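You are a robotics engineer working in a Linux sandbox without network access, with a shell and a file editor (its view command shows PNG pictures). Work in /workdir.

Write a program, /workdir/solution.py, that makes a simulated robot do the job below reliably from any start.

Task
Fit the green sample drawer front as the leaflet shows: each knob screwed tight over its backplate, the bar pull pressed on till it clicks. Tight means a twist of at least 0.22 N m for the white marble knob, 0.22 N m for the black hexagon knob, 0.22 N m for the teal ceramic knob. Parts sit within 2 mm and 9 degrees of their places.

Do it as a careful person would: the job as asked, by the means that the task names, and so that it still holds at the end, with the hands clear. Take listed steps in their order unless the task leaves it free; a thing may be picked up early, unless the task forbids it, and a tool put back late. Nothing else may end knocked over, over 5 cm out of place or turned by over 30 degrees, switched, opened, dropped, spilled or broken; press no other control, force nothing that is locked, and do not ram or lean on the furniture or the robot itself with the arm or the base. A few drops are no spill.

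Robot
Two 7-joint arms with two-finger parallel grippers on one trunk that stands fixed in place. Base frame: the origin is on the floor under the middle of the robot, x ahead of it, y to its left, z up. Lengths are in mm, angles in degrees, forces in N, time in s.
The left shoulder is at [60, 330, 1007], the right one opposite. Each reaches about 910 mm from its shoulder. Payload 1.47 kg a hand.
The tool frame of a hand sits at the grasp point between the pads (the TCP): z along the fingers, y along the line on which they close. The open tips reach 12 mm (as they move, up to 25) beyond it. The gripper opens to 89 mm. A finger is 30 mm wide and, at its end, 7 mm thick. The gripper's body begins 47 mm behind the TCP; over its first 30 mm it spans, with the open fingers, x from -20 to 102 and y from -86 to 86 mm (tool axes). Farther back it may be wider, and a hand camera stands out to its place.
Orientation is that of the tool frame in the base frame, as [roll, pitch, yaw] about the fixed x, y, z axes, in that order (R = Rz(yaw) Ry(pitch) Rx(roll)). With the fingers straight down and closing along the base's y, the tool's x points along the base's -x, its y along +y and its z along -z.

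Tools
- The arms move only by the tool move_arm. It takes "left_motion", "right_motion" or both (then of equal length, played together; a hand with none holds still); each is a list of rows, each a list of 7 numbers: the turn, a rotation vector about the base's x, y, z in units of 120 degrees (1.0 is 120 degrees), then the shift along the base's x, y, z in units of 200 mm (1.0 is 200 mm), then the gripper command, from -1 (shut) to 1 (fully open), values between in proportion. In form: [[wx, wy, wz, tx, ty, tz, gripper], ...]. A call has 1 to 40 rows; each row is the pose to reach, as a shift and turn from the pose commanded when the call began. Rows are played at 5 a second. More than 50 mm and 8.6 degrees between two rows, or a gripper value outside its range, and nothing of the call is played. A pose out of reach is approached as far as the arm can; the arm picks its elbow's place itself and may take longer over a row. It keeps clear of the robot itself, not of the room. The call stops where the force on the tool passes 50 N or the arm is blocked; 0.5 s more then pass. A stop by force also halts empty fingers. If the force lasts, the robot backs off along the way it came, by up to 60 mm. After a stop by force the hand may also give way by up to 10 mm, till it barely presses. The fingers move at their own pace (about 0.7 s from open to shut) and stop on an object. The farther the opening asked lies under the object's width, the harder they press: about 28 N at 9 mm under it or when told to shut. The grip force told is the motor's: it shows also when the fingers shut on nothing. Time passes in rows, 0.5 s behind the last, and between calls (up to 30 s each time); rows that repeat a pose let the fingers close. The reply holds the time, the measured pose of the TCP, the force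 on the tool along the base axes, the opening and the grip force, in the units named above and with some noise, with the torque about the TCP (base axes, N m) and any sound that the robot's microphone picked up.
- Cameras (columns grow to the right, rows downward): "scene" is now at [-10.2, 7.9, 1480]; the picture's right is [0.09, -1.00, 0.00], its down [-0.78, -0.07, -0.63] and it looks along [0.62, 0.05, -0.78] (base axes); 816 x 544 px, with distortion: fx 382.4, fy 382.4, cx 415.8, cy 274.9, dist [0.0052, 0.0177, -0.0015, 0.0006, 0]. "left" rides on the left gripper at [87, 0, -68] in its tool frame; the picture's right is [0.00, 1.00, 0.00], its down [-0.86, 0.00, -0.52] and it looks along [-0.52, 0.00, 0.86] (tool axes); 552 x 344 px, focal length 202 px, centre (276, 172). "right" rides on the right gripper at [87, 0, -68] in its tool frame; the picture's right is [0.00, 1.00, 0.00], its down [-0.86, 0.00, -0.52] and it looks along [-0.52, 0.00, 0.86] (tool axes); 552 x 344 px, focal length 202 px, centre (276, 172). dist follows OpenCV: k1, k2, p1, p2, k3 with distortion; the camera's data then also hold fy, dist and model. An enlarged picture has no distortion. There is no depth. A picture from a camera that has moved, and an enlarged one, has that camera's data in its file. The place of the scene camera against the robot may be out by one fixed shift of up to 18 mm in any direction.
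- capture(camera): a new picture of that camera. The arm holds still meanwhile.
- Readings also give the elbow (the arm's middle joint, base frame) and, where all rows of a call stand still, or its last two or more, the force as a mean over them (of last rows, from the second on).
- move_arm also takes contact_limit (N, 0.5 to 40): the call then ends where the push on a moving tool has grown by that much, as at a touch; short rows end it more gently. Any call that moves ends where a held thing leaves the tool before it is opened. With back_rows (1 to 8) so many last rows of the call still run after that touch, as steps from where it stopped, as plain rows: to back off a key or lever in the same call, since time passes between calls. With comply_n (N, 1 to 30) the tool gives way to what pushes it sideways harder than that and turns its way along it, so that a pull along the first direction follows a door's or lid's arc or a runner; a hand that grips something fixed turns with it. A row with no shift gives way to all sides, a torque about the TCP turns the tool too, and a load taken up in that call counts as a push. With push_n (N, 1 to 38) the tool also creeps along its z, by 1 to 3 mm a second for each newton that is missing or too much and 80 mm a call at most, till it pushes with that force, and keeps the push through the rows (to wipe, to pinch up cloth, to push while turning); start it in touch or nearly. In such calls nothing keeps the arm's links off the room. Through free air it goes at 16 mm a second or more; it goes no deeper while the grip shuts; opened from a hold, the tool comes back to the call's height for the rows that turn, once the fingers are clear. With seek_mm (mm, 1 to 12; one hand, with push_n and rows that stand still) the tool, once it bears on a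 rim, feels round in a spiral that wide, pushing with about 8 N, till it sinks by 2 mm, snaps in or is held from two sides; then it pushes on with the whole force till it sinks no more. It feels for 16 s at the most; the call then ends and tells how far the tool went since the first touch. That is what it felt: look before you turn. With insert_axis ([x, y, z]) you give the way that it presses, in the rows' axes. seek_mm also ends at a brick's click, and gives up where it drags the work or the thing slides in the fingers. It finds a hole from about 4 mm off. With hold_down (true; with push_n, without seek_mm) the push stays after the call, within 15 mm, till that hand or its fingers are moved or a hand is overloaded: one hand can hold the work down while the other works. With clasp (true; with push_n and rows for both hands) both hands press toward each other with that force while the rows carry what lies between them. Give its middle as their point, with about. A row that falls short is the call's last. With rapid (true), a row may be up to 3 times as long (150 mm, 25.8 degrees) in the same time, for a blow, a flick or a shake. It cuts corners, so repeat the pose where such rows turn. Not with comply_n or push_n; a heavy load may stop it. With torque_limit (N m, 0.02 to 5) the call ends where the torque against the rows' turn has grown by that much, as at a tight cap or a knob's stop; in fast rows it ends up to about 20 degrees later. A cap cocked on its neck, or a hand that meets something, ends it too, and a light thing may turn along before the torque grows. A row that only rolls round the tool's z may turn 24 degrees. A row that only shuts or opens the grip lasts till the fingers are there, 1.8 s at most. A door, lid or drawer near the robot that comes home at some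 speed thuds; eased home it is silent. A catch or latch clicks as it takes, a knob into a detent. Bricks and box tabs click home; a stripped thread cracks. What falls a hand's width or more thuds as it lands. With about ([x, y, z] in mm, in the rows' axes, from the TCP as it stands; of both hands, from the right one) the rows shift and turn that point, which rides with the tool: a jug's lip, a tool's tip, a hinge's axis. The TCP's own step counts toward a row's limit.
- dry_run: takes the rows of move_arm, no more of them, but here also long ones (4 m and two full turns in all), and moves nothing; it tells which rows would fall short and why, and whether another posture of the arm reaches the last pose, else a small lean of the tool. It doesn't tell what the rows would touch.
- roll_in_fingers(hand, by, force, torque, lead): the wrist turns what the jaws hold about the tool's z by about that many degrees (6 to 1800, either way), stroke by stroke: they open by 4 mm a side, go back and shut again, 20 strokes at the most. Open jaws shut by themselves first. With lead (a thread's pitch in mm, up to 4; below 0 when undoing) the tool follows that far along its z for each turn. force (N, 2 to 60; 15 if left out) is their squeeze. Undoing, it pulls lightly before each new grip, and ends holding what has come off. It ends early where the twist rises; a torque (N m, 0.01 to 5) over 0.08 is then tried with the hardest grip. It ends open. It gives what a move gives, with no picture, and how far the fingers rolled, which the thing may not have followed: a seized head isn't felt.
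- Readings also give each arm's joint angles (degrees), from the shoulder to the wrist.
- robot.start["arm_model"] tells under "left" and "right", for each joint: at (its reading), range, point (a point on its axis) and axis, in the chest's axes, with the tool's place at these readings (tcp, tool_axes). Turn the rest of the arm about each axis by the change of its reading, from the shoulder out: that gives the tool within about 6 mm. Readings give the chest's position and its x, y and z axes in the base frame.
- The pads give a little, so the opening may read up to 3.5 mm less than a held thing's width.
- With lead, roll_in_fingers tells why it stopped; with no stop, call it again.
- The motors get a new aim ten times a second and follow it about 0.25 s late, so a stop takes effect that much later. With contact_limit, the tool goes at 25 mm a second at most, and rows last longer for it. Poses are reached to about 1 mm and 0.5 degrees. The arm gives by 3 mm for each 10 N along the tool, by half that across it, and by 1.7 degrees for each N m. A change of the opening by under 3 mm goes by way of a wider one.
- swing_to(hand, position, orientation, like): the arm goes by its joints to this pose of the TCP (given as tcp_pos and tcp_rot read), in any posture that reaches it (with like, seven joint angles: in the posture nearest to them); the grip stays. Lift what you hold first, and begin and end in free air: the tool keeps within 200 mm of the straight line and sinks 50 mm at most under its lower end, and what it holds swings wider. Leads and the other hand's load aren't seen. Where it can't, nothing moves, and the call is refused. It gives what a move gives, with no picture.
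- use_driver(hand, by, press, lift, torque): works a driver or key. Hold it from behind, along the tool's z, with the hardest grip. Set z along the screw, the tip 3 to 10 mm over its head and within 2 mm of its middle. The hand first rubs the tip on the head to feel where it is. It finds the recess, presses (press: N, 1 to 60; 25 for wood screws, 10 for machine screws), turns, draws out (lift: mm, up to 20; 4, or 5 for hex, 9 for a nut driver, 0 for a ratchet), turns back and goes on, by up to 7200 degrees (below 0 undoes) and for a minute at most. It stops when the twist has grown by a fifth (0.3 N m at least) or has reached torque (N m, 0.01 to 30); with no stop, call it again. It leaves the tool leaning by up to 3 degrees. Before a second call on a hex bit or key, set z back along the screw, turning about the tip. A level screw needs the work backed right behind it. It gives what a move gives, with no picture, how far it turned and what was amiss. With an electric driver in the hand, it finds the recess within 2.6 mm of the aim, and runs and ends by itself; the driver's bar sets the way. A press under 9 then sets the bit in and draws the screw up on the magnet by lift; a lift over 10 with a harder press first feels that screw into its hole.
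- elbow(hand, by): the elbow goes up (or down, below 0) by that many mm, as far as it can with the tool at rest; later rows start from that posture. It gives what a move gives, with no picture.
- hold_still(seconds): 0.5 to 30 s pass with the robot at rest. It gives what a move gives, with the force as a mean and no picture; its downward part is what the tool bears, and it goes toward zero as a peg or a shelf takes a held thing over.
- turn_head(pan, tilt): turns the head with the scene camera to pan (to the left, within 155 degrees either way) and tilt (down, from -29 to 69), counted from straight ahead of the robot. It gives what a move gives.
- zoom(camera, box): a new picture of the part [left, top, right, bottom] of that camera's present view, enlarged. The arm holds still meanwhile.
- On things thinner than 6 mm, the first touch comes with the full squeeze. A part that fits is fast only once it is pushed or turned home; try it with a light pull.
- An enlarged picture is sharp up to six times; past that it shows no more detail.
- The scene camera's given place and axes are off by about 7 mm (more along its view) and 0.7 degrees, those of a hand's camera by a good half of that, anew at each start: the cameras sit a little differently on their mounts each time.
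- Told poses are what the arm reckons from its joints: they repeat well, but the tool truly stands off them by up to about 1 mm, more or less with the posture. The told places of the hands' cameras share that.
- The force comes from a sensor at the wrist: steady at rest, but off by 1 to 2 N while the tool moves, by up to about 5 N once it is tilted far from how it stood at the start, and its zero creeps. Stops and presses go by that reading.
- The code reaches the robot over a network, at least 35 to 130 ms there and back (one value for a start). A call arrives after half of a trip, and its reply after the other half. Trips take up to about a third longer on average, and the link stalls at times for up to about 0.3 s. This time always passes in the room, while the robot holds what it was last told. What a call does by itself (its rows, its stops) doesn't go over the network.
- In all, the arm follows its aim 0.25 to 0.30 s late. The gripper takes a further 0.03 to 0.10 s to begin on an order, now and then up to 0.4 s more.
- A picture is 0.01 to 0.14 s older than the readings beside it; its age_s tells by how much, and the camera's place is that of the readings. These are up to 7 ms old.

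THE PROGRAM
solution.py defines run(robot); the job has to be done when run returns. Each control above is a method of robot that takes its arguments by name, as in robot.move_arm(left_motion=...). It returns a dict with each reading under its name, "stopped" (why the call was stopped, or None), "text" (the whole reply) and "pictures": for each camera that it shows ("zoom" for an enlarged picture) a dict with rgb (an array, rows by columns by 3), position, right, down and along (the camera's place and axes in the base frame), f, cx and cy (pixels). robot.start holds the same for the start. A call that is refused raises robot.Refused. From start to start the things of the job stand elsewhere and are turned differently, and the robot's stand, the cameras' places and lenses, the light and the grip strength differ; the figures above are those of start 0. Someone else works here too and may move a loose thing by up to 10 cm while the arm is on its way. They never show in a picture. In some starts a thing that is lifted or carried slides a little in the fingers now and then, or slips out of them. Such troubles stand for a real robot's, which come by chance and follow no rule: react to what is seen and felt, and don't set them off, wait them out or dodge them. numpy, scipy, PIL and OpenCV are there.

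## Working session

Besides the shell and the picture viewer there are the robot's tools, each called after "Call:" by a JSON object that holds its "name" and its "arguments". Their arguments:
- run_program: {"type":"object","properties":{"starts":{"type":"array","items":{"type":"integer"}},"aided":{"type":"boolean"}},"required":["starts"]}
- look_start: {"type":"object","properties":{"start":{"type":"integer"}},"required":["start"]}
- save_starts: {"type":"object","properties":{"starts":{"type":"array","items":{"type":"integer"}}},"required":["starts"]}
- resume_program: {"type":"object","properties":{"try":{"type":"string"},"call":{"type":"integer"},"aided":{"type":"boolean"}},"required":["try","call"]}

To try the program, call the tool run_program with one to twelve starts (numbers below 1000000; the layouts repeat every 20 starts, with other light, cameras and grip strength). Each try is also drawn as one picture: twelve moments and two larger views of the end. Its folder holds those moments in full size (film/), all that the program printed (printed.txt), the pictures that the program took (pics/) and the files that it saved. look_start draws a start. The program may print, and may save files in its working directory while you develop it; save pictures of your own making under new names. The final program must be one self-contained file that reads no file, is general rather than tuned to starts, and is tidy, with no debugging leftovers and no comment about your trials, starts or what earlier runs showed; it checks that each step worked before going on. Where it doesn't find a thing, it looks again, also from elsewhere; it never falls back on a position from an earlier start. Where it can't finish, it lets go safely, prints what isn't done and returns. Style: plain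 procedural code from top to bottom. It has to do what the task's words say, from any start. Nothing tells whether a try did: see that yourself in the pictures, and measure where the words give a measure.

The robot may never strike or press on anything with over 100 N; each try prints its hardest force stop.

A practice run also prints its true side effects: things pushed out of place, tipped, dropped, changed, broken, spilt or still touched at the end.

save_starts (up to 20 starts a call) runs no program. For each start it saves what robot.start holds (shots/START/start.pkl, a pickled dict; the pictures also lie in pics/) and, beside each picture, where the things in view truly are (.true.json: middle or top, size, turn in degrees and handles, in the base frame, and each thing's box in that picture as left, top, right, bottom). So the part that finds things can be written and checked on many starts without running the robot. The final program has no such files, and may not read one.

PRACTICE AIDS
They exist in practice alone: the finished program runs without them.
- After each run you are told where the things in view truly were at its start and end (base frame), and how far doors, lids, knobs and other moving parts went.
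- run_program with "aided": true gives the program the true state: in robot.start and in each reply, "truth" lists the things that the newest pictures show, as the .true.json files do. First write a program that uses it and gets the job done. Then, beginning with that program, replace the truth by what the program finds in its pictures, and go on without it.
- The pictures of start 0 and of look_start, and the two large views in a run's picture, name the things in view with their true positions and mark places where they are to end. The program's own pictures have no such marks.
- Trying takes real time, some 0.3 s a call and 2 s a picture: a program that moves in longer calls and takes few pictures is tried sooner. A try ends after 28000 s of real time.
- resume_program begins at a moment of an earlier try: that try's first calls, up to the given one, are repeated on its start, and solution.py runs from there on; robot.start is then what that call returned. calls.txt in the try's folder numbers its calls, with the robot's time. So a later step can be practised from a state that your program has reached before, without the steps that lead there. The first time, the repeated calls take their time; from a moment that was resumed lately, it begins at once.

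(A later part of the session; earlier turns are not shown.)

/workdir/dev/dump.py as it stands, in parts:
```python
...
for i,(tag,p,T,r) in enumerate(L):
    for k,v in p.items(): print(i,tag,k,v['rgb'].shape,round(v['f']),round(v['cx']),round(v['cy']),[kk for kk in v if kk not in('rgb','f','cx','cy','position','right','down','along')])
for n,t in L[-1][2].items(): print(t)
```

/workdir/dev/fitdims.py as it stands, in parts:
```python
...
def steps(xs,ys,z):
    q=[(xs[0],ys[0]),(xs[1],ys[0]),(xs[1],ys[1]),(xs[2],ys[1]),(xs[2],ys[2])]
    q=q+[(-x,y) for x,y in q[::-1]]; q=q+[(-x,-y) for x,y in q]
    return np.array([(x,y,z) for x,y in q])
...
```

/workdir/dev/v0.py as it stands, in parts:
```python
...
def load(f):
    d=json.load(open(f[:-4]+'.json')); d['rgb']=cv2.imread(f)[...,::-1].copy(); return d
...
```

View /tmp/a.png

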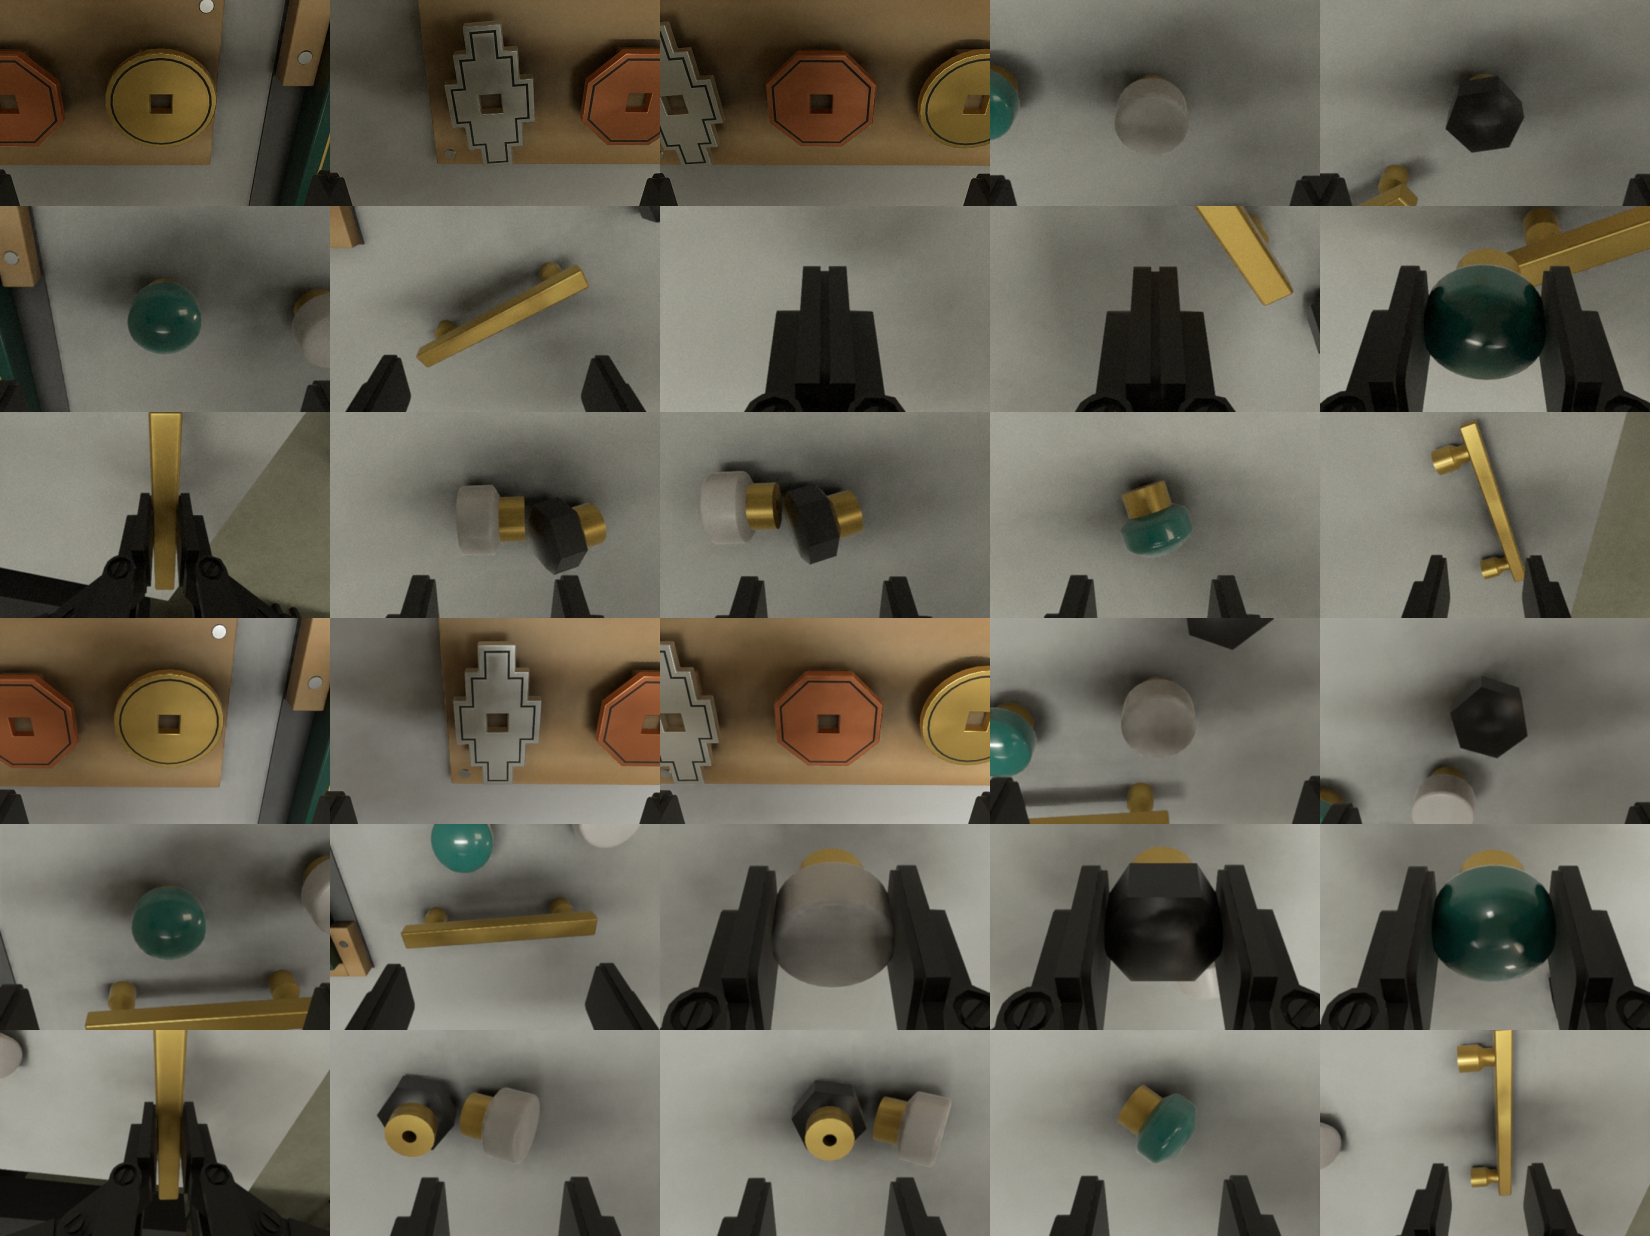

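```bash
mkdir -p /workdir/src; cd /workdir; cat > src/a_models.py <<'EOF'
"""Fits the green sample drawer front: three backplates, three knobs and the bar pull.

Lengths are in mm and angles in degrees. A pose is a 4 x 4 matrix. The drawer front's own frame
lies in the middle of its face, x away from the robot; a part's lies in the middle of its foot.
"""
import itertools

import cv2
import numpy as np
from scipy import ndimage
from scipy.optimize import least_squares
from scipy.spatial import ConvexHull
from scipy.spatial.transform import Rotation


# ---------------------------------------------------------------- geometry

def shift(x=0.0, y=0.0, z=0.0):
    pose = np.eye(4)
    pose[:3, 3] = x, y, z
    return pose


def turn(x=0.0, y=0.0, z=0.0):
    """The pose turned by this rotation vector."""
    pose = np.eye(4)
    pose[:3, :3] = cv2.Rodrigues(np.radians([x, y, z]))[0]
    return pose


def apply(pose, points):
    return np.asarray(points, float) @ pose[:3, :3].T + pose[:3, 3]


def inverse(pose):
    return np.linalg.inv(pose)


def wrap(angle, period=360.0):
    return (angle + period / 2) % period - period / 2


def yaw_of(pose):
    return np.degrees(np.arctan2(-pose[0, 1], pose[1, 1]))


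def tilt_of(pose):
    return np.degrees(np.arccos(np.clip(pose[2, 2], -1, 1)))


def lathe(profile, sides=32, phase=0.0, y=0.0):
    """The corners of a solid of revolution with this (radius, height) profile."""
    angles = np.radians(phase + np.arange(sides) * 360 / sides)
    return np.array([(r * np.cos(a), y + r * np.sin(a), z) for r, z in profile for a in angles])


def block(xs, ys, zs):
    return np.array(list(itertools.product(xs, ys, zs)), float)


def bevelled(x, y, low, high, bevel):
    return np.vstack([block((dx - x, x - dx), (dy - y, y - dy), (low + dz, high - dz))
                      for dx, dy, dz in bevel * (1 - np.eye(3))])


def stepped_line(inset):
    """The line that follows the edge of the nickel plate."""
    corner = np.array([(38, 8), (26, 8), (26, 14), (12, 14), (12, 20)]) - inset
    half = np.vstack([corner, corner[::-1] * (-1, 1)])
    return np.c_[np.vstack([half, -half]), np.full(20, 5.0)]


# ---------------------------------------------------------------- the things of the job

FRONT = np.array([85.0, 180.0])         # half sizes of the drawer front
BORDER = np.array([77.6, 172.6])        # half sizes of the gold line on it
FRONT_HEIGHT = 24.0                     # of its face over the table
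JIG_WIDTH, JIG_HEIGHT = 16.0, 20.0
RACK_HEIGHT = 15.0                      # of a backplate that lies on the rack
STUD_X, STUD_Y, STUD_HEIGHT = 33.4, 115.0, 16.0
PIN_X, PIN_Y, PIN_HEIGHT = -47.6, 48.0, 11.0
OCTAGON = 1 / np.cos(np.pi / 8)


def make_part(kind, solids, seat, period, grips, lines=(), rests=(0, 180)):
    """solids: (material, corners of a convex piece); seat: its place on the drawer front;
    period: of its symmetry (0 if round); grips: (direction of closing, width); lines: inlays;
    rests: the tilts about its y at which it can lie."""
    corners = np.vstack([c for _, c in solids])
    return dict(kind=kind, solids=solids, seat=shift(*seat), period=period, grips=grips, lines=lines,
                rests=rests, corners=corners, height=corners[:, 2].max(),
                radius=np.hypot(corners[:, 0], corners[:, 1]).max(),
                faces=[np.unique(ConvexHull(c).equations.round(5), axis=0) for _, c in solids])


def make_plate(solids, y, period, grips, inlay):
    hole = lathe([(7.5, 5)], 4, 45)
    return make_part('plate', solids, (STUD_X, y, 0), period, grips, [hole, inlay(2.4), inlay(3.4)])


def make_knob(material, head, y, period, grips):
    solids = [(material, head), ('brass', lathe([(11, 0), (11, 14)]))]
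    return make_part('knob', solids, (STUD_X, y, 5), period, grips, rests=(0, 70, 90, 180))


# In the order of the leaflet's steps.
PARTS = {
    'round brass backplate': make_plate(
        [('brass', lathe([(25.6, 0), (26, 0.4), (26, 4.6), (25.6, 5)], 48))], STUD_Y, 90,
        [(a, 52) for a in range(0, 360, 15)], lambda inset: lathe([(26 - inset, 5)], 48)),
    'stepped nickel backplate': make_plate(
        [('nickel', bevelled(x, y, 0, 5, 0.4)) for x, y in ((38, 8), (26, 14), (12, 20))], 0, 180,
        [(90, 40), (270, 40), (0, 76), (180, 76)], stepped_line),
    'copper octagon backplate': make_plate(
        [('copper', lathe([(25 * OCTAGON, 0.2), (25 * OCTAGON, 4.8)], 8, 22.5))], -STUD_Y, 90,
        [(a, 50) for a in range(0, 360, 45)], lambda inset: lathe([((25 - inset) * OCTAGON, 5)], 8, 22.5)),
    'white marble knob': make_knob(
        'white', lathe([(15.6, 14), (17, 15.4), (17, 29.5), (16.5, 30.5), (15.5, 31)]), STUD_Y, 0,
        [(a, 34) for a in range(0, 360, 15)]),
    'black hexagon knob': make_knob(
        'black', lathe([(17, 14), (18.5, 15.1), (18.5, 29.1), (14.2, 32)], 6), 0, 60,
        [(a, 32) for a in range(0, 360, 60)]),
    'teal ceramic knob': make_knob(
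        'teal', lathe([(12, 14), (15.8, 14.8), (17.25, 16.4), (17.25, 26.4), (16.1, 28), (9, 33)]), -STUD_Y, 0,
        [(a, 34.5) for a in range(0, 360, 15)]),
    'bar pull': make_part(
        'bar', [('brass', bevelled(7, 65, 22, 33, 0.85))]
        + [('brass', lathe(profile, 16, 0, y)) for y in (-PIN_Y, PIN_Y)
           for profile in ([(8, 0), (8, 12), (5.5, 16)], [(5.5, 16), (5.5, 22)])],
        (PIN_X, 0, 0), 180, [(0, 14), (180, 14)], rests=(0, 93, 180)),
}
EOF
cat > dev/common.py <<'EOF'
import pickle,sys,time,glob,json
def build(*names):
    g={}
    for n in names: exec(compile(open('/workdir/src/'+n+'.py').read(),n,'exec'),g)
    return g
def logs(starts=(3,6,8,11,13,16,17,19)):
    for s in starts: yield s,pickle.load(open(f'/workdir/runs/007_start{s}/log.pkl','rb'))
EOF
cd dev; python3 - <<'EOF'
from common import *
import numpy as np,cv2
np.set_printoptions(precision=2,suppress=True,linewidth=160)
# exposure behaviour: luminance percentiles and neutral colour per picture
for s,L in logs((3,13,16)):
    print(s)
    for tag,p,T,r in L[:24]:
        im=list(p.values())[0]['rgb'].astype(float); l=im.mean(2); sat=(im.max(2)-im.min(2))/(l+1)
        m=(sat<0.3)&(l>np.percentile(l,40))
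        w=np.median(im[m],0) if m.sum()>50 else np.ones(3)
        print('  ',tag[:14].ljust(14),'mean %.0f p50 %.0f p90 %.0f'%(l.mean(),*np.percentile(l,[50,90])),w,w/w[1],'%.2f'%m.mean())
EOF
```

```text
3
   scene          mean 102 p50 94 p90 169 [148. 148. 133.] [1.  1.  0.9] 0.56
   survey         mean 111 p50 121 p90 143 [135. 136. 122.] [0.99 1.   0.9 ] 0.59
   survey         mean 115 p50 133 p90 155 [152. 152. 137.] [1.  1.  0.9] 0.59
   survey         mean 109 p50 133 p90 150 [147. 147. 133.] [1.  1.  0.9] 0.60
   cal            mean 104 p50 129 p90 149 [149. 146. 131.] [1.02 1.   0.9 ] 0.59
   cal            mean 94 p50 92 p90 159 [148. 145. 130.] [1.02 1.   0.9 ] 0.52
   cal            mean 108 p50 128 p90 166 [162. 159. 143.] [1.02 1.   0.9 ] 0.57
   cal            mean 87 p50 70 p90 153 [143. 141. 125.] [1.01 1.   0.89] 0.54
   calzoom        mean 58 p50 47 p90 113 [87. 92. 80.] [0.95 1.   0.87] 0.33
   look round bra mean 60 p50 62 p90 93 [92. 90. 79.] [1.02 1.   0.88] 0.27
   look stepped n mean 69 p50 72 p90 95 [89. 86. 74.] [1.03 1.   0.86] 0.40
   look copper oc mean 66 p50 69 p90 94 [94. 91. 79.] [1.03 1.   0.87] 0.24
   cal            mean 117 p50 149 p90 172 [166. 165. 154.] [1.01 1.   0.93] 0.59
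   cal            mean 101 p50 105 p90 157 [152. 151. 141.] [1.01 1.   0.93] 0.56
   cal            mean 111 p50 135 p90 165 [161. 160. 149.] [1.01 1.   0.93] 0.56
   cal            mean 94 p50 77 p90 161 [149. 149. 137.] [1.   1.   0.92] 0.54
   calzoom        mean 68 p50 53 p90 152 [158. 157. 146.] [1.01 1.   0.93] 0.15
   look white mar mean 98 p50 98 p90 128 [115. 114. 104.] [1.01 1.   0.91] 0.60
   look black hex mean 98 p50 104 p90 128 [120. 119. 109.] [1.01 1.   0.92] 0.60
   look teal cera mean 81 p50 87 p90 114 [105. 104.  95.] [1.01 1.   0.91] 0.57
   look brass bar mean 109 p50 119 p90 137 [134. 133. 122.] [1.01 1.   0.92] 0.58
   held white mar mean 108 p50 120 p90 149 [146. 144. 132.] [1.01 1.   0.92] 0.60
   held black hex mean 98 p50 111 p90 138 [130. 128. 117.] [1.02 1.   0.91] 0.55
   held teal cera mean 79 p50 79 p90 154 [134. 132. 120.] [1.02 1.   0.91] 0.50
13
   scene          mean 128 p50 135 p90 201 [182. 182. 176.] [1.   1.   0.97] 0.58
   survey         mean 131 p50 141 p90 174 [162. 162. 156.] [1.   1.   0.96] 0.58
   survey         mean 139 p50 165 p90 183 [180. 179. 172.] [1.01 1.   0.96] 0.60
   survey         mean 136 p50 162 p90 179 [174. 173. 167.] [1.01 1.   0.97] 0.60
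   cal            mean 128 p50 150 p90 189 [177. 182. 180.] [0.97 1.   0.99] 0.59
   cal            mean 128 p50 133 p90 208 [177. 182. 181.] [0.97 1.   0.99] 0.54
   cal            mean 142 p50 159 p90 215 [194. 199. 198.] [0.97 1.   0.99] 0.59
   cal            mean 123 p50 109 p90 208 [174. 179. 177.] [0.97 1.   0.99] 0.56
   calzoom        mean 87 p50 69 p90 165 [150. 153. 150.] [0.98 1.   0.98] 0.35
   look round bra mean 84 p50 83 p90 133 [124. 126. 124.] [0.98 1.   0.98] 0.30
   look stepped n mean 101 p50 107 p90 141 [117. 119. 115.] [0.98 1.   0.97] 0.43
   look copper oc mean 92 p50 95 p90 138 [123. 125. 122.] [0.98 1.   0.98] 0.28
   cal            mean 127 p50 162 p90 183 [186. 175. 166.] [1.06 1.   0.95] 0.59
   cal            mean 119 p50 118 p90 185 [187. 176. 167.] [1.06 1.   0.95] 0.56
   cal            mean 118 p50 144 p90 177 [178. 167. 159.] [1.07 1.   0.95] 0.57
   cal            mean 97 p50 78 p90 167 [159. 150. 142.] [1.06 1.   0.95] 0.55
   calzoom        mean 61 p50 48 p90 141 [150. 141. 134.] [1.06 1.   0.95] 0.17
   look white mar mean 99 p50 105 p90 130 [124. 116. 109.] [1.07 1.   0.94] 0.57
   look black hex mean 102 p50 109 p90 136 [130. 121. 114.] [1.07 1.   0.94] 0.59
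   look teal cera mean 98 p50 103 p90 132 [124. 116. 109.] [1.07 1.   0.94] 0.59
   look brass bar mean 119 p50 133 p90 152 [153. 144. 136.] [1.06 1.   0.94] 0.59
   held white mar mean 77 p50 86 p90 130 [124. 115. 108.] [1.08 1.   0.94] 0.56
   held black hex mean 69 p50 50 p90 148 [142. 133. 125.] [1.07 1.   0.94] 0.43
   held teal cera mean 78 p50 68 p90 153 [130. 122. 114.] [1.07 1.   0.93] 0.56
16
   scene          mean 104 p50 109 p90 164 [163. 153. 139.] [1.07 1.   0.91] 0.41
   survey         mean 104 p50 113 p90 134 [133. 125. 111.] [1.06 1.   0.89] 0.59
   survey         mean 109 p50 127 p90 145 [147. 139. 125.] [1.06 1.   0.9 ] 0.60
   survey         mean 106 p50 126 p90 140 [144. 135. 121.] [1.07 1.   0.9 ] 0.59
   cal            mean 115 p50 142 p90 172 [159. 167. 161.] [0.95 1.   0.96] 0.59
   cal            mean 113 p50 112 p90 184 [164. 172. 166.] [0.95 1.   0.97] 0.53
   cal            mean 116 p50 141 p90 173 [161. 169. 164.] [0.95 1.   0.97] 0.58
   cal            mean 101 p50 83 p90 176 [152. 159. 152.] [0.96 1.   0.96] 0.52
   calzoom        mean 76 p50 62 p90 147 [130. 134. 127.] [0.97 1.   0.95] 0.32
   look round bra mean 71 p50 73 p90 113 [103. 106. 101.] [0.97 1.   0.95] 0.27
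   look stepped n mean 85 p50 86 p90 121 [104. 108. 101.] [0.96 1.   0.94] 0.40
   look copper oc mean 83 p50 87 p90 120 [112. 115. 109.] [0.97 1.   0.95] 0.23
   cal            mean 105 p50 132 p90 153 [151. 145. 134.] [1.04 1.   0.92] 0.59
   cal            mean 102 p50 102 p90 164 [160. 154. 143.] [1.04 1.   0.93] 0.56
   cal            mean 103 p50 125 p90 157 [155. 150. 139.] [1.03 1.   0.93] 0.56
   cal            mean 92 p50 72 p90 163 [153. 147. 135.] [1.04 1.   0.92] 0.55
   calzoom        mean 60 p50 47 p90 138 [149. 142. 130.] [1.05 1.   0.92] 0.16
   look white mar mean 92 p50 97 p90 113 [113. 107.  98.] [1.06 1.   0.92] 0.60
   look black hex mean 87 p50 97 p90 113 [110. 104.  94.] [1.06 1.   0.9 ] 0.60
   look teal cera mean 82 p50 91 p90 104 [104.  99.  90.] [1.05 1.   0.91] 0.58
   look brass bar mean 106 p50 118 p90 136 [136. 129. 117.] [1.05 1.   0.91] 0.59
   held white mar mean 80 p50 91 p90 131 [121. 114. 104.] [1.06 1.   0.91] 0.55
   held black hex mean 65 p50 53 p90 132 [117. 110. 100.] [1.06 1.   0.91] 0.55
   held teal cera mean 63 p50 59 p90 122 [101.  95.  84.] [1.06 1.   0.88] 0.54
```

```bash
cd /workdir; cat > src/b_vision.py <<'EOF'


# ---------------------------------------------------------------- pictures

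# Share of red, share of blue, their spread, and the range of brightness, where the table's is 1.
MATERIALS = {
    'brass': (0.47, 0.155, 0.05, 0.15, 1.5),
    'copper': (0.57, 0.155, 0.05, 0.12, 1.2),
    'nickel': (0.333, 0.333, 0.035, 0.2, 1.6),
    'white': (0.343, 0.328, 0.03, 0.36, 1.7),
    'black': (0.333, 0.333, 0.05, 0.0, 0.33),
    'teal': (0.14, 0.42, 0.08, 0.03, 1.2),
    'green': (0.13, 0.36, 0.08, 0.03, 0.7),
}


def table_colour(picture):
    """The colour that the grey table has in a wide picture of this camera."""
    pixels = picture['rgb'].reshape(-1, 3)[::7].astype(float)
    light = pixels.mean(1)
    grey = (np.ptp(pixels, axis=1) < 0.3 * light) & (light > np.percentile(light, 40))
    return np.median(pixels[grey] if grey.any() else pixels, axis=0)


def make_view(picture, white, mount=np.eye(4)):
    """A colour-balanced picture with its camera's pose; mount corrects the told pose."""
    pose = shift(*picture['position'])
    axes = np.array([picture['right'], picture['down'], picture['along']], float).T
    pose[:3, :3] = Rotation.from_matrix(axes).as_matrix()
    return dict(pose=pose @ mount, f=picture['f'], centre=np.array([picture['cx'], picture['cy']]) - 0.5,
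                image=(picture['rgb'] / white).astype(np.float32))


def project(view, points):
    local = (np.asarray(points, float) - view['pose'][:3, 3]) @ view['pose'][:3, :3]
    return view['f'] * local[..., :2] / np.maximum(local[..., 2:], 1) + view['centre']


def on_level(view, pixels, z):
    """Where the rays of these pixels meet the height z."""
    flat = (np.asarray(pixels, float) - view['centre']) / view['f']
    rays = np.concatenate([flat, np.ones_like(flat[..., :1])], -1) @ view['pose'][:3, :3].T
    eye = view['pose'][:3, 3]
    return eye + rays * (z - eye[2]) / np.minimum(rays[..., 2:], -1e-3)


def in_picture(view, pixels, margin=3):
    return ((pixels > margin) & (pixels < np.array(view['image'].shape[1::-1]) - 1 - margin)).all(-1)


def sample(image, pixels):
    """The values of an image at a two-dimensional array of pixel positions."""
    pixels = pixels.astype(np.float32)
    return cv2.remap(image, pixels[..., 0], pixels[..., 1], cv2.INTER_LINEAR, borderMode=cv2.BORDER_REPLICATE)


def blur(image, sigma):
    return cv2.GaussianBlur(image, (0, 0), sigma)


def likeness(image, material):
    """How much each pixel looks like the material, from 0 to 1."""
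    red, blue, spread, dark, bright = MATERIALS[material]
    light = image.mean(-1)
    shares = (image + 0.01) / (3 * light[..., None] + 0.03)
    hue = np.exp(-0.5 * (np.hypot(shares[..., 0] - red, shares[..., 2] - blue) / (1.3 * spread)) ** 4)
    return hue * np.clip(1 + (light - dark) / 0.1, 0, 1) * np.clip(1 + (bright - light) / 0.15, 0, 1)


def edge_tensor(image, sigma):
    """The products xx, xy and yy of the colour gradients. Hue counts for more than shade."""
    light = image.mean(2, keepdims=True)
    features = blur(np.dstack([np.log(light + 0.15), 2.5 * (image - light) / (light + 0.25)]), sigma)
    dx, dy = (cv2.Sobel(features, cv2.CV_32F, *order, scale=1 / 8) for order in ((1, 0), (0, 1)))
    return np.dstack([(dx * dx).sum(2), (dx * dy).sum(2), (dy * dy).sum(2)])


def across(view, points, tangents):
    """The pixels of points on edges, and the unit normals of the edges in the picture."""
    pixels = project(view, points)
    normals = (project(view, points + 0.1 * tangents) - pixels)[:, ::-1] * (1, -1)
    return pixels, normals / (np.linalg.norm(normals, axis=1, keepdims=True) + 1e-9)


def along_loop(loop, step):
    """Evenly spaced points on a closed line, with their directions."""
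    sides = np.roll(loop, -1, 0) - loop
    lengths = np.linalg.norm(sides, axis=1) + 1e-9
    ends = np.cumsum(lengths)
    places = np.arange(step / 2, ends[-1], step)
    k = np.searchsorted(ends, places)
    directions = sides[k] / lengths[k, None]
    return loop[k] + directions * (places - ends[k] + lengths[k])[:, None], directions


# ---------------------------------------------------------------- the drawer front and the cameras

def green_patches(view):
    """The outlines of the dark green things in a picture, largest first."""
    green = (likeness(blur(view['image'], 1.2), 'green') > 0.4).astype(np.uint8)
    green = cv2.morphologyEx(green, cv2.MORPH_CLOSE, np.ones((5, 5), np.uint8))
    contours = cv2.findContours(green, cv2.RETR_EXTERNAL, cv2.CHAIN_APPROX_SIMPLE)[0]
    return [cv2.convexHull(c)[:, 0] for c in sorted(contours, key=cv2.contourArea, reverse=True)[:12]]


def guess_front(view):
    """A rough pose of the drawer front from its green patch, whose size tells the distance."""
    eye = view['pose'][:3, 3]
    for patch in green_patches(view)[:3]:
        flat = on_level(view, patch, eye[2] - 1000)[:, :2] - eye[:2]
        middle, (short, long), yaw = cv2.minAreaRect(flat.astype(np.float32))
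        if short > long:
            short, long, yaw = long, short, yaw + 90
        if 1.5 * short < long < 2.4 * short and 250 < long < 900:
            scale = 2 * FRONT[1] / long
            return shift(*(eye + scale * np.array([*middle, -1000]))) @ turn(z=wrap(yaw, 180))
    return None


def gold_ridges(view):
    image = view['image']
    gold = image[..., 0] - 0.5 * image[..., 2]
    return np.maximum(blur(gold, 0.9) - blur(gold, 2.5), 0) * (blur(image[..., 1] - image[..., 0], 4) > 0.02)


def border_points():
    corners = np.array([(1, 1, 0), (-1, 1, 0), (-1, -1, 0), (1, -1, 0)]) * np.append(BORDER, 0)
    return along_loop(corners, 5.0)


def snap_front(view, front):
    """The shift of the drawer front, up to 30 mm, that lays its border best on the picture."""
    ridges = blur(np.minimum(gold_ridges(view), 0.06), 1.5)
    shifts = block(*[np.arange(-30, 31, 3.0)] * 3)
    pixels = project(view, apply(front, border_points()[0][::2]) + shifts[:, None])
    return shift(*shifts[(sample(ridges, pixels) * in_picture(view, pixels)).sum(1).argmax()]) @ front


def fit_border(views, front, front_play, mount_play):
    """Fits the front's pose and the camera's mount to the gold border in these views.

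    The plays tell how far each may be off: x, y, z and yaw; three shifts and three turns.
    Returns both, or None if the border isn't there."""
    points, tangents = border_points()
    plays = np.array([*front_play, *mount_play], float)
    ridges = [gold_ridges(view) for view in views]

    def unpack(values):
        mount = shift(*values[4:7]) @ turn(*values[7:])
        return (shift(*values[:3]) @ front @ turn(z=values[3]), mount,
                [dict(view, pose=view['pose'] @ mount) for view in views])

    def misses(scaled):
        pose, _, corrected = unpack(scaled * plays)
        return np.concatenate([((project(view, apply(pose, points[good])) - found) * normals).sum(1)
                               for view, (good, found, normals) in zip(corrected, matches)] + [0.5 * scaled])

    scaled = np.zeros(10)
    for reach in (14, 8, 4, 2, 2):
        pose, _, corrected = unpack(scaled * plays)
        steps = np.linspace(-reach, reach, 20 * reach + 1)
        matches = []
        for view, ridge in zip(corrected, ridges):
            pixels, normals = across(view, apply(pose, points), tangents @ pose[:3, :3].T)
            values = sample(ridge, pixels[:, None] + steps[:, None] * normals[:, None])
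            best = ndimage.gaussian_filter1d(values, 5).argmax(1)
            good = (values.max(1) > 0.025) & (abs(steps[best]) < reach) & in_picture(view, pixels, 5)
            matches.append((good, (pixels + steps[best, None] * normals)[good], normals[good]))
        fit = least_squares(misses, scaled, loss='soft_l1', f_scale=0.3, max_nfev=30)
        scaled = fit.x
    if (abs(fit.fun) < 0.7).sum() < 70 * len(views):
        return None
    return unpack(scaled * plays)[:2]


# ---------------------------------------------------------------- finding parts

def outline(part, pose, eye, step):
    """Points on the edges of a part that show from the eye, and their directions."""
    eye = apply(inverse(pose), eye)
    basis = np.linalg.svd(eye[None])[2]
    loops = []
    for k, (_, corners) in enumerate(part['solids']):
        rays = (corners - eye) @ basis.T
        hull = cv2.convexHull((rays[:, 1:] / rays[:, :1]).astype(np.float32), returnPoints=False)
        points, directions = along_loop(corners[hull[:, 0]], step)
        shown = np.ones(len(points), bool)
        for faces in part['faces'][:k] + part['faces'][k + 1:]:
            slopes = (eye - points) @ faces[:, :3].T + 1e-9
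            meets = (0.15 - points @ faces[:, :3].T - faces[:, 3]) / slopes
            shown &= np.where(slopes < 0, meets, 0).max(1).clip(0) > np.where(slopes > 0, meets, 1).min(1)
        loops.append((points[shown], directions[shown]))
    loops += [along_loop(line, step) for line in (part['lines'] if eye[2] > 0 else part['lines'][:1])]
    points, directions = (np.vstack(column) for column in zip(*loops))
    return apply(pose, points), directions @ pose[:3, :3].T


def paint(part, pose, eye, to_pixels, shape):
    """A mask for each material of a part as it shows from the eye."""
    canvas = np.zeros(shape, np.uint8)
    materials = sorted({material for material, _ in part['solids']})
    solids = [(material, apply(pose, corners)) for material, corners in part['solids']]
    for material, corners in sorted(solids, key=lambda solid: -np.linalg.norm(solid[1].mean(0) - eye)):
        hull = cv2.convexHull(to_pixels(corners).round().astype(np.int32))
        cv2.fillConvexPoly(canvas, hull, materials.index(material) + 1)
    return {material: canvas == k + 1 for k, material in enumerate(materials)}


def middle(part, pose):
    return apply(pose, (0, 0, part['height'] / 2))


def resting(part, attitude, x, y, level):
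    """The pose of a part in this attitude whose middle is over (x, y) and which lies on the level."""
    centre = middle(part, attitude)
    return shift(x - centre[0], y - centre[1], level - apply(attitude, part['corners'])[:, 2].min()) @ attitude


def attitudes(part, tilts):
    """The ways in which a part can lie at these tilts, in steps fine enough for a search."""
    step = 6 if part['radius'] > 30 else 15
    for tilt in tilts:
        if tilt % 180 == 0:
            yield from (turn(z=yaw) @ turn(y=tilt) for yaw in range(0, part['period'] or 1, step))
        else:
            yield from (turn(z=yaw) @ turn(y=tilt) for yaw in range(0, 360, step))


def match_tile(view, part, tilts, x, y, level, half):
    """For each attitude, the best place of a part within a square on one level, with its score."""
    cell = 1.25
    eye = view['pose'][:3, 3]
    z = level + min(part['height'] / 2, 14)
    body = int((part['radius'] + part['height'] * 0.6 + 4) / cell)
    span = int(half / cell) + 1
    grid = np.arange(-body - span, body + span + 1) * cell
    pixels = project(view, np.dstack([*np.meshgrid(x + grid, y + grid), np.full((len(grid),) * 2, z)]))
    inside = in_picture(view, pixels)
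    if not inside[body:-body, body:-body].any():
        return []
    image = sample(blur(view['image'], max(0.3, 0.4 * cell * view['f'] / np.linalg.norm(eye - (x, y, z)))), pixels)
    xx, xy, yy = blur(edge_tensor(image, 0.5), 0.7).transpose(2, 0, 1)
    edges = np.dstack([xx - yy, 2 * xy]) * (inside / (xx + yy + 0.035 ** 2))[..., None]
    materials = sorted({material for material, _ in part['solids']})
    layers = np.dstack([edges] + [likeness(image, m) * inside for m in materials]).astype(np.float32)

    def to_cells(points):
        return ((eye + (points - eye) * (z - eye[2]) / (points[:, 2:] - eye[2]))[:, :2] - (x, y)) / cell + body

    found = []
    for attitude in attitudes(part, tilts):
        pose = resting(part, attitude, x, y, level)
        points, directions = outline(part, pose, eye, 1.5)
        cells = to_cells(points)
        angles = 2 * np.arctan2(*(to_cells(points + directions) - cells).T[::-1])
        columns, rows = cells.round().astype(int).clip(0, 2 * body).T
        template = np.zeros((2 * body + 1, 2 * body + 1, layers.shape[2]), np.float32)
        np.add.at(template[..., :2], (rows, columns), -np.c_[np.cos(angles), np.sin(angles)] / len(points))
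        masks = np.dstack(list(paint(part, pose, eye, to_cells, template.shape[:2]).values()))
        template[..., 2:] = masks / masks.sum()
        _, score, _, (column, row) = cv2.minMaxLoc(cv2.matchTemplate(layers, template, cv2.TM_CCORR))
        found.append((score, shift((column - span) * cell, (row - span) * cell) @ pose))
    return found


def refine(view, part, pose, play, axes=np.eye(3)):
    """Fits a part's outline to the edges in a picture. Returns a score from 0 to 1 and the pose.

    play tells how far the given pose may be off: three shifts and three turns in the given axes."""
    if 'edges' not in view:
        view['edges'] = edge_tensor(view['image'], 1.0)
    eye, start, centre = view['pose'][:3, 3], pose, middle(part, pose)
    scale = view['f'] / max((centre - eye) @ view['pose'][:3, 2], 20)
    values = np.zeros(6)
    for reach in (4.0, 3.0, 2.2, 1.5, 1.0, 0.8, 0.8, 0.8):
        points, directions = outline(part, pose, eye, 1.0)
        pixels, normals = across(view, points, directions)
        steps = np.linspace(-1, 1, 41) * max(reach * scale, 1.5)
        xx, xy, yy = sample(view['edges'], pixels[:, None] + steps[:, None] * normals[:, None]).transpose(2, 0, 1)
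        nx, ny = normals.T[:, :, None]
        strength = np.sqrt(np.maximum(2 * (xx * nx * nx + 2 * xy * nx * ny + yy * ny * ny) - 1.3 * (xx + yy), 0))
        peaks = (strength[:, 1:-1] >= strength[:, :-2]) & (strength[:, 1:-1] > strength[:, 2:])
        clarity = strength[:, 1:-1] / (strength[:, 1:-1] + 0.025) * peaks
        best = (clarity * np.exp(-(steps[1:-1] / steps[-1]) ** 2)).argmax(1)
        shown = in_picture(view, pixels)
        weights = clarity[np.arange(len(best)), best] * shown
        pulls = np.stack([((project(view, points + e) - pixels) * normals).sum(1) for e in np.eye(3)], 1)
        jacobian = np.c_[pulls @ axes, np.radians(np.cross(points - middle(part, pose), pulls) @ axes)] * play
        gaps = steps[best + 1] + jacobian @ values
        for _ in range(4):
            near = 1 / (1 + ((gaps - jacobian @ values) / (0.35 * steps[-1])) ** 2)
            weighted = jacobian.T * weights ** 2 * near / (0.35 * steps[-1]) ** 2 / 4
            values = np.linalg.solve(weighted @ jacobian + np.eye(6), weighted @ gaps)
        offset = values * play
        pose = shift(*(centre + axes @ offset[:3])) @ turn(*axes @ offset[3:]) @ shift(*-centre) @ start
    masks = paint(part, pose, eye, lambda corners: project(view, corners), view['image'].shape[:2])
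    colours = np.concatenate([likeness(view['image'][mask], material) for material, mask in masks.items()])
    return (np.minimum(weights / 0.6, 1) * near).mean() * colours.sum() / (len(colours) + 1), pose


def search(view, part, tilts, spots):
    """The best match of a part in these squares (x, y, level, half size): its score and pose."""
    found = sorted((match for spot in spots for match in match_tile(view, part, tilts, *spot)),
                   key=lambda match: -match[0])
    tried = []
    for score, pose in found:
        if len(tried) < 8 and score > 0.75 and all(not alike(part, pose, other, 4, 20) for _, other in tried):
            tried.append(refine(view, part, pose, (5, 5, 0.5, 3, 3, 10)))
    return max(tried, key=lambda match: match[0], default=(0.0, None))


def offsets(part, pose, other):
    """How far a part's two poses lie apart: the shift of its foot, the tilt and the turn."""
    between = inverse(other) @ pose
    return between[:3, 3], tilt_of(between), wrap(yaw_of(between), part['period']) if part['period'] else 0.0


def alike(part, pose, other, distance, angle):
    gap, tilt, yaw = offsets(part, pose, other)
    return np.linalg.norm(gap) < distance and tilt < angle and abs(yaw) < angle
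EOF
cat > dev/t1.py <<'EOF'
from common import *
globals().update(build('a_models','b_vision'))
np.set_printoptions(precision=2,suppress=True,linewidth=160)
cal={}
for s,L in logs():
    t0=time.time()
    T=L[-1][2]; tb=T['sample drawer front']['centre']
    white=table_colour(L[2][1]['zoom'])
    v=make_view(L[2][1]['zoom'],white)
    g=guess_front(v); g2=snap_front(v,g); f,_=fit_border([v],g2,(20,20,20,5),[1e-3]*6)
    print(s,tb,'guess',g[:3,3],yaw_of(g).round(1),'snap',g2[:3,3],'fit',f[:3,3],yaw_of(f).round(2))
    cal[s]={}
    for h in('left','right'):
        pics=[p[h] for tag,p,_,_ in L if tag=='cal' and h in p]
        w=table_colour(pics[1]); vs=[make_view(p,w) for p in pics]
        f1=snap_front(vs[1],f)
        f2,m=fit_border(vs,f1,(20,20,20,3),(5,5,5,.7,.7,.7))
        f3,m=fit_border(vs,shift(z=764-f2[2,3])@f2,(20,20,.01,3),(5,5,5,.7,.7,.7))
        print('   ',h,f1[:3,3],f2[:3,3],f3[:3,3],yaw_of(f3).round(2),m[:3,3],np.degrees(Rotation.from_matrix(m[:3,:3]).as_rotvec()))
        cal[s][h]=(w,m,f3)
    _,m=fit_border([v],f3,[1e-3]*4,(10,10,12,.7,.7,.7)) or (None,None)
    cal[s]['scene']=(white,m,f3); print('    scene',m[:3,3],np.degrees(Rotation.from_matrix(m[:3,:3]).as_rotvec()),round(time.time()-t0,1))
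pickle.dump(cal,open('/tmp/cal.pkl','wb'))
EOF
cd dev; python3 t1.py
```

```text
3 [615.0, 150.0, 761.0] guess [659.51 160.76 718.37] -0.5 snap [632.51 151.76 748.37] fit [622.56 151.88 761.06] -0.57
    left [616.56 148.88 767.06] [615.47 150.3  776.52] [615.5  150.43 764.  ] 0.48 [-0.19 -0.03  3.64] [-0.11  0.2  -0.55]
    right [610.56 148.88 761.06] [613.64 148.75 758.41] [613.63 148.77 764.  ] -0.35 [-0.1  -0.88 -3.09] [0.32 0.1  0.24]
    scene [ 5.62  0.5  -8.31] [-0.22 -0.15 -0.17] 0.8
6 [615.0, 0.0, 761.0] guess [674.61  -0.68 691.97] -0.5 snap [647.61  -3.68 721.97] fit [635.74  -0.65 737.59] -0.49
    left [614.74  -0.65 764.59] [613.88  -0.48 769.49] [613.9   -0.47 764.  ] 0.14 [0.29 0.98 3.66] [ 0.2  -0.16 -0.01]
    right [614.74  -3.65 764.59] [614.6    0.04 768.41] [614.59   0.08 764.  ] -0.05 [-2.35 -1.83  0.54] [-0.15 -0.11  0.19]
    scene [  3.84  -0.5  -33.57] [ 0.09 -0.27 -0.33] 0.7
8 [615.0, 100.0, 761.0] guess [655.74 102.53 721.38] -0.4 snap [628.74 102.53 751.38] fit [617.85  96.83 765.22] -0.37
    left [608.85 105.83 753.22] [615.93 101.57 758.08] [615.96 101.57 764.  ] 0.64 [-2.44 -1.12 -7.62] [-0.14  0.22 -0.04]
    right [617.85  99.83 774.22] [615.45  99.9  798.8 ] [615.33 100.26 764.  ] 0.73 [-1.53 -5.15  8.44] [-0.44  0.38 -0.64]
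    scene [ 3.35 -2.87 -1.22] [-0.25 -0.43 -0.84] 0.7
11 [665.0, 0.0, 761.0] guess [722.2    6.68 703.54] 0.0 snap [695.2    3.68 733.54] fit [682.04   6.34 747.17] 0.15
    left [658.04   3.34 756.17] [665.01   0.45 760.73] [665.05   0.5  764.  ] 0.95 [  2.16  -2.18 -11.31] [-0.09  0.04 -0.98]
    right [661.04  -2.66 768.17] [663.69   0.61 767.14] [663.7   0.6 764. ] 0.13 [ 0.32 -4.1   1.6 ] [-0.05 -0.25 -0.06]
    scene [  6.52   4.05 -24.4 ] [ 0.1  -0.04  0.02] 0.6
13 [565.0, 50.0, 761.0] guess [599.04  40.11 698.63] 0.4 snap [578.04  43.11 725.63] fit [566.03  37.89 741.68] 0.44
    left [566.03  46.89 759.68] [564.76  49.68 761.81] [564.69  49.6  764.  ] -0.87 [-0.8   3.39 -4.34] [-0.3  -0.26  0.26]
    right [566.03  52.89 765.68] [565.77  51.44 762.6 ] [565.78  51.44 764.  ] 0.36 [2.52 0.38 1.1 ] [ 0.22  0.01 -0.12]
    scene [ 42.41 218.34   5.67] [13.62 -3.24 -0.1 ] 0.7
16 [565.0, -50.0, 761.0] guess [600.36 -45.33 718.88] 0.4 snap [576.36 -39.33 748.88] fit [566.52 -42.81 762.36] 0.42
    left [566.52 -51.81 765.36] [565.05 -51.29 762.84] [565.01 -51.33 764.  ] -0.5 [ 0.48 -1.14 -1.22] [-0.21  0.04  0.05]
    right [566.52 -45.81 768.36] [565.09 -51.12 767.22] [565.11 -51.15 764.  ] -0.17 [ 3.49 -0.22  4.64] [-0.23  0.13  0.02]
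    scene [ 7.44  1.67 -1.94] [0.13 0.1  0.48] 0.7
17 [665.0, 100.0, 761.0] guess [701.81  87.25 711.65] 0.7 snap [674.81  81.25 741.65] fit [661.54  82.35 755.41] 0.71
    left [664.54  97.35 764.41] [665.43 100.48 768.88] [665.39 100.44 764.  ] -0.16 [-0.46 -0.04  1.86] [ 0.07 -0.37 -0.13]
    right [670.54 103.35 761.41] [666.16 101.22 766.73] [666.14 101.22 764.  ] 0.51 [-3.86  0.88 -1.03] [-0.81  0.45 -0.09]
    scene [11.09 -6.68  4.86] [ 0.13 -0.86  0.18] 0.7
19 [615.0, 100.0, 761.0] guess [652.47 107.26 726.56] -0.2 snap [625.47 101.26 756.56] fit [615.14 101.36 769.43] -0.14
    left [618.14  98.36 760.43] [616.24  99.35 762.  ] [616.28  99.41 764.  ] 0.34 [-0.05  2.23 -0.86] [-0.27  0.14 -0.27]
    right [618.14 104.36 766.43] [615.45  99.74 764.03] [615.44  99.74 764.  ] 0.28 [1.85 1.89 2.56] [-0.11  0.08 -0.03]
    scene [ 4.73 -8.88  2.85] [-0.71 -0.19 -0.34] 0.7
```

```bash
cd /workdir/dev; cat > t2.py <<'EOF'
from common import *
globals().update(build('a_models','b_vision'))
ims=[]
for s,L in logs((6,13)):
    p=L[2][1]['zoom']; v=make_view(p,table_colour(p))
    I=p['rgb'].copy(); g=likeness(blur(v['image'],1.2),'green')
    I2=np.dstack([g*255]*3).astype(np.uint8)
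    for c in green_patches(v): cv2.polylines(I,[c],True,(255,0,255))
    ims.append(np.hstack([I,I2]))
cv2.imwrite('/tmp/a.png',np.vstack(ims)[...,::-1])
EOF
python3 t2.py
```

```text
(no output)
```

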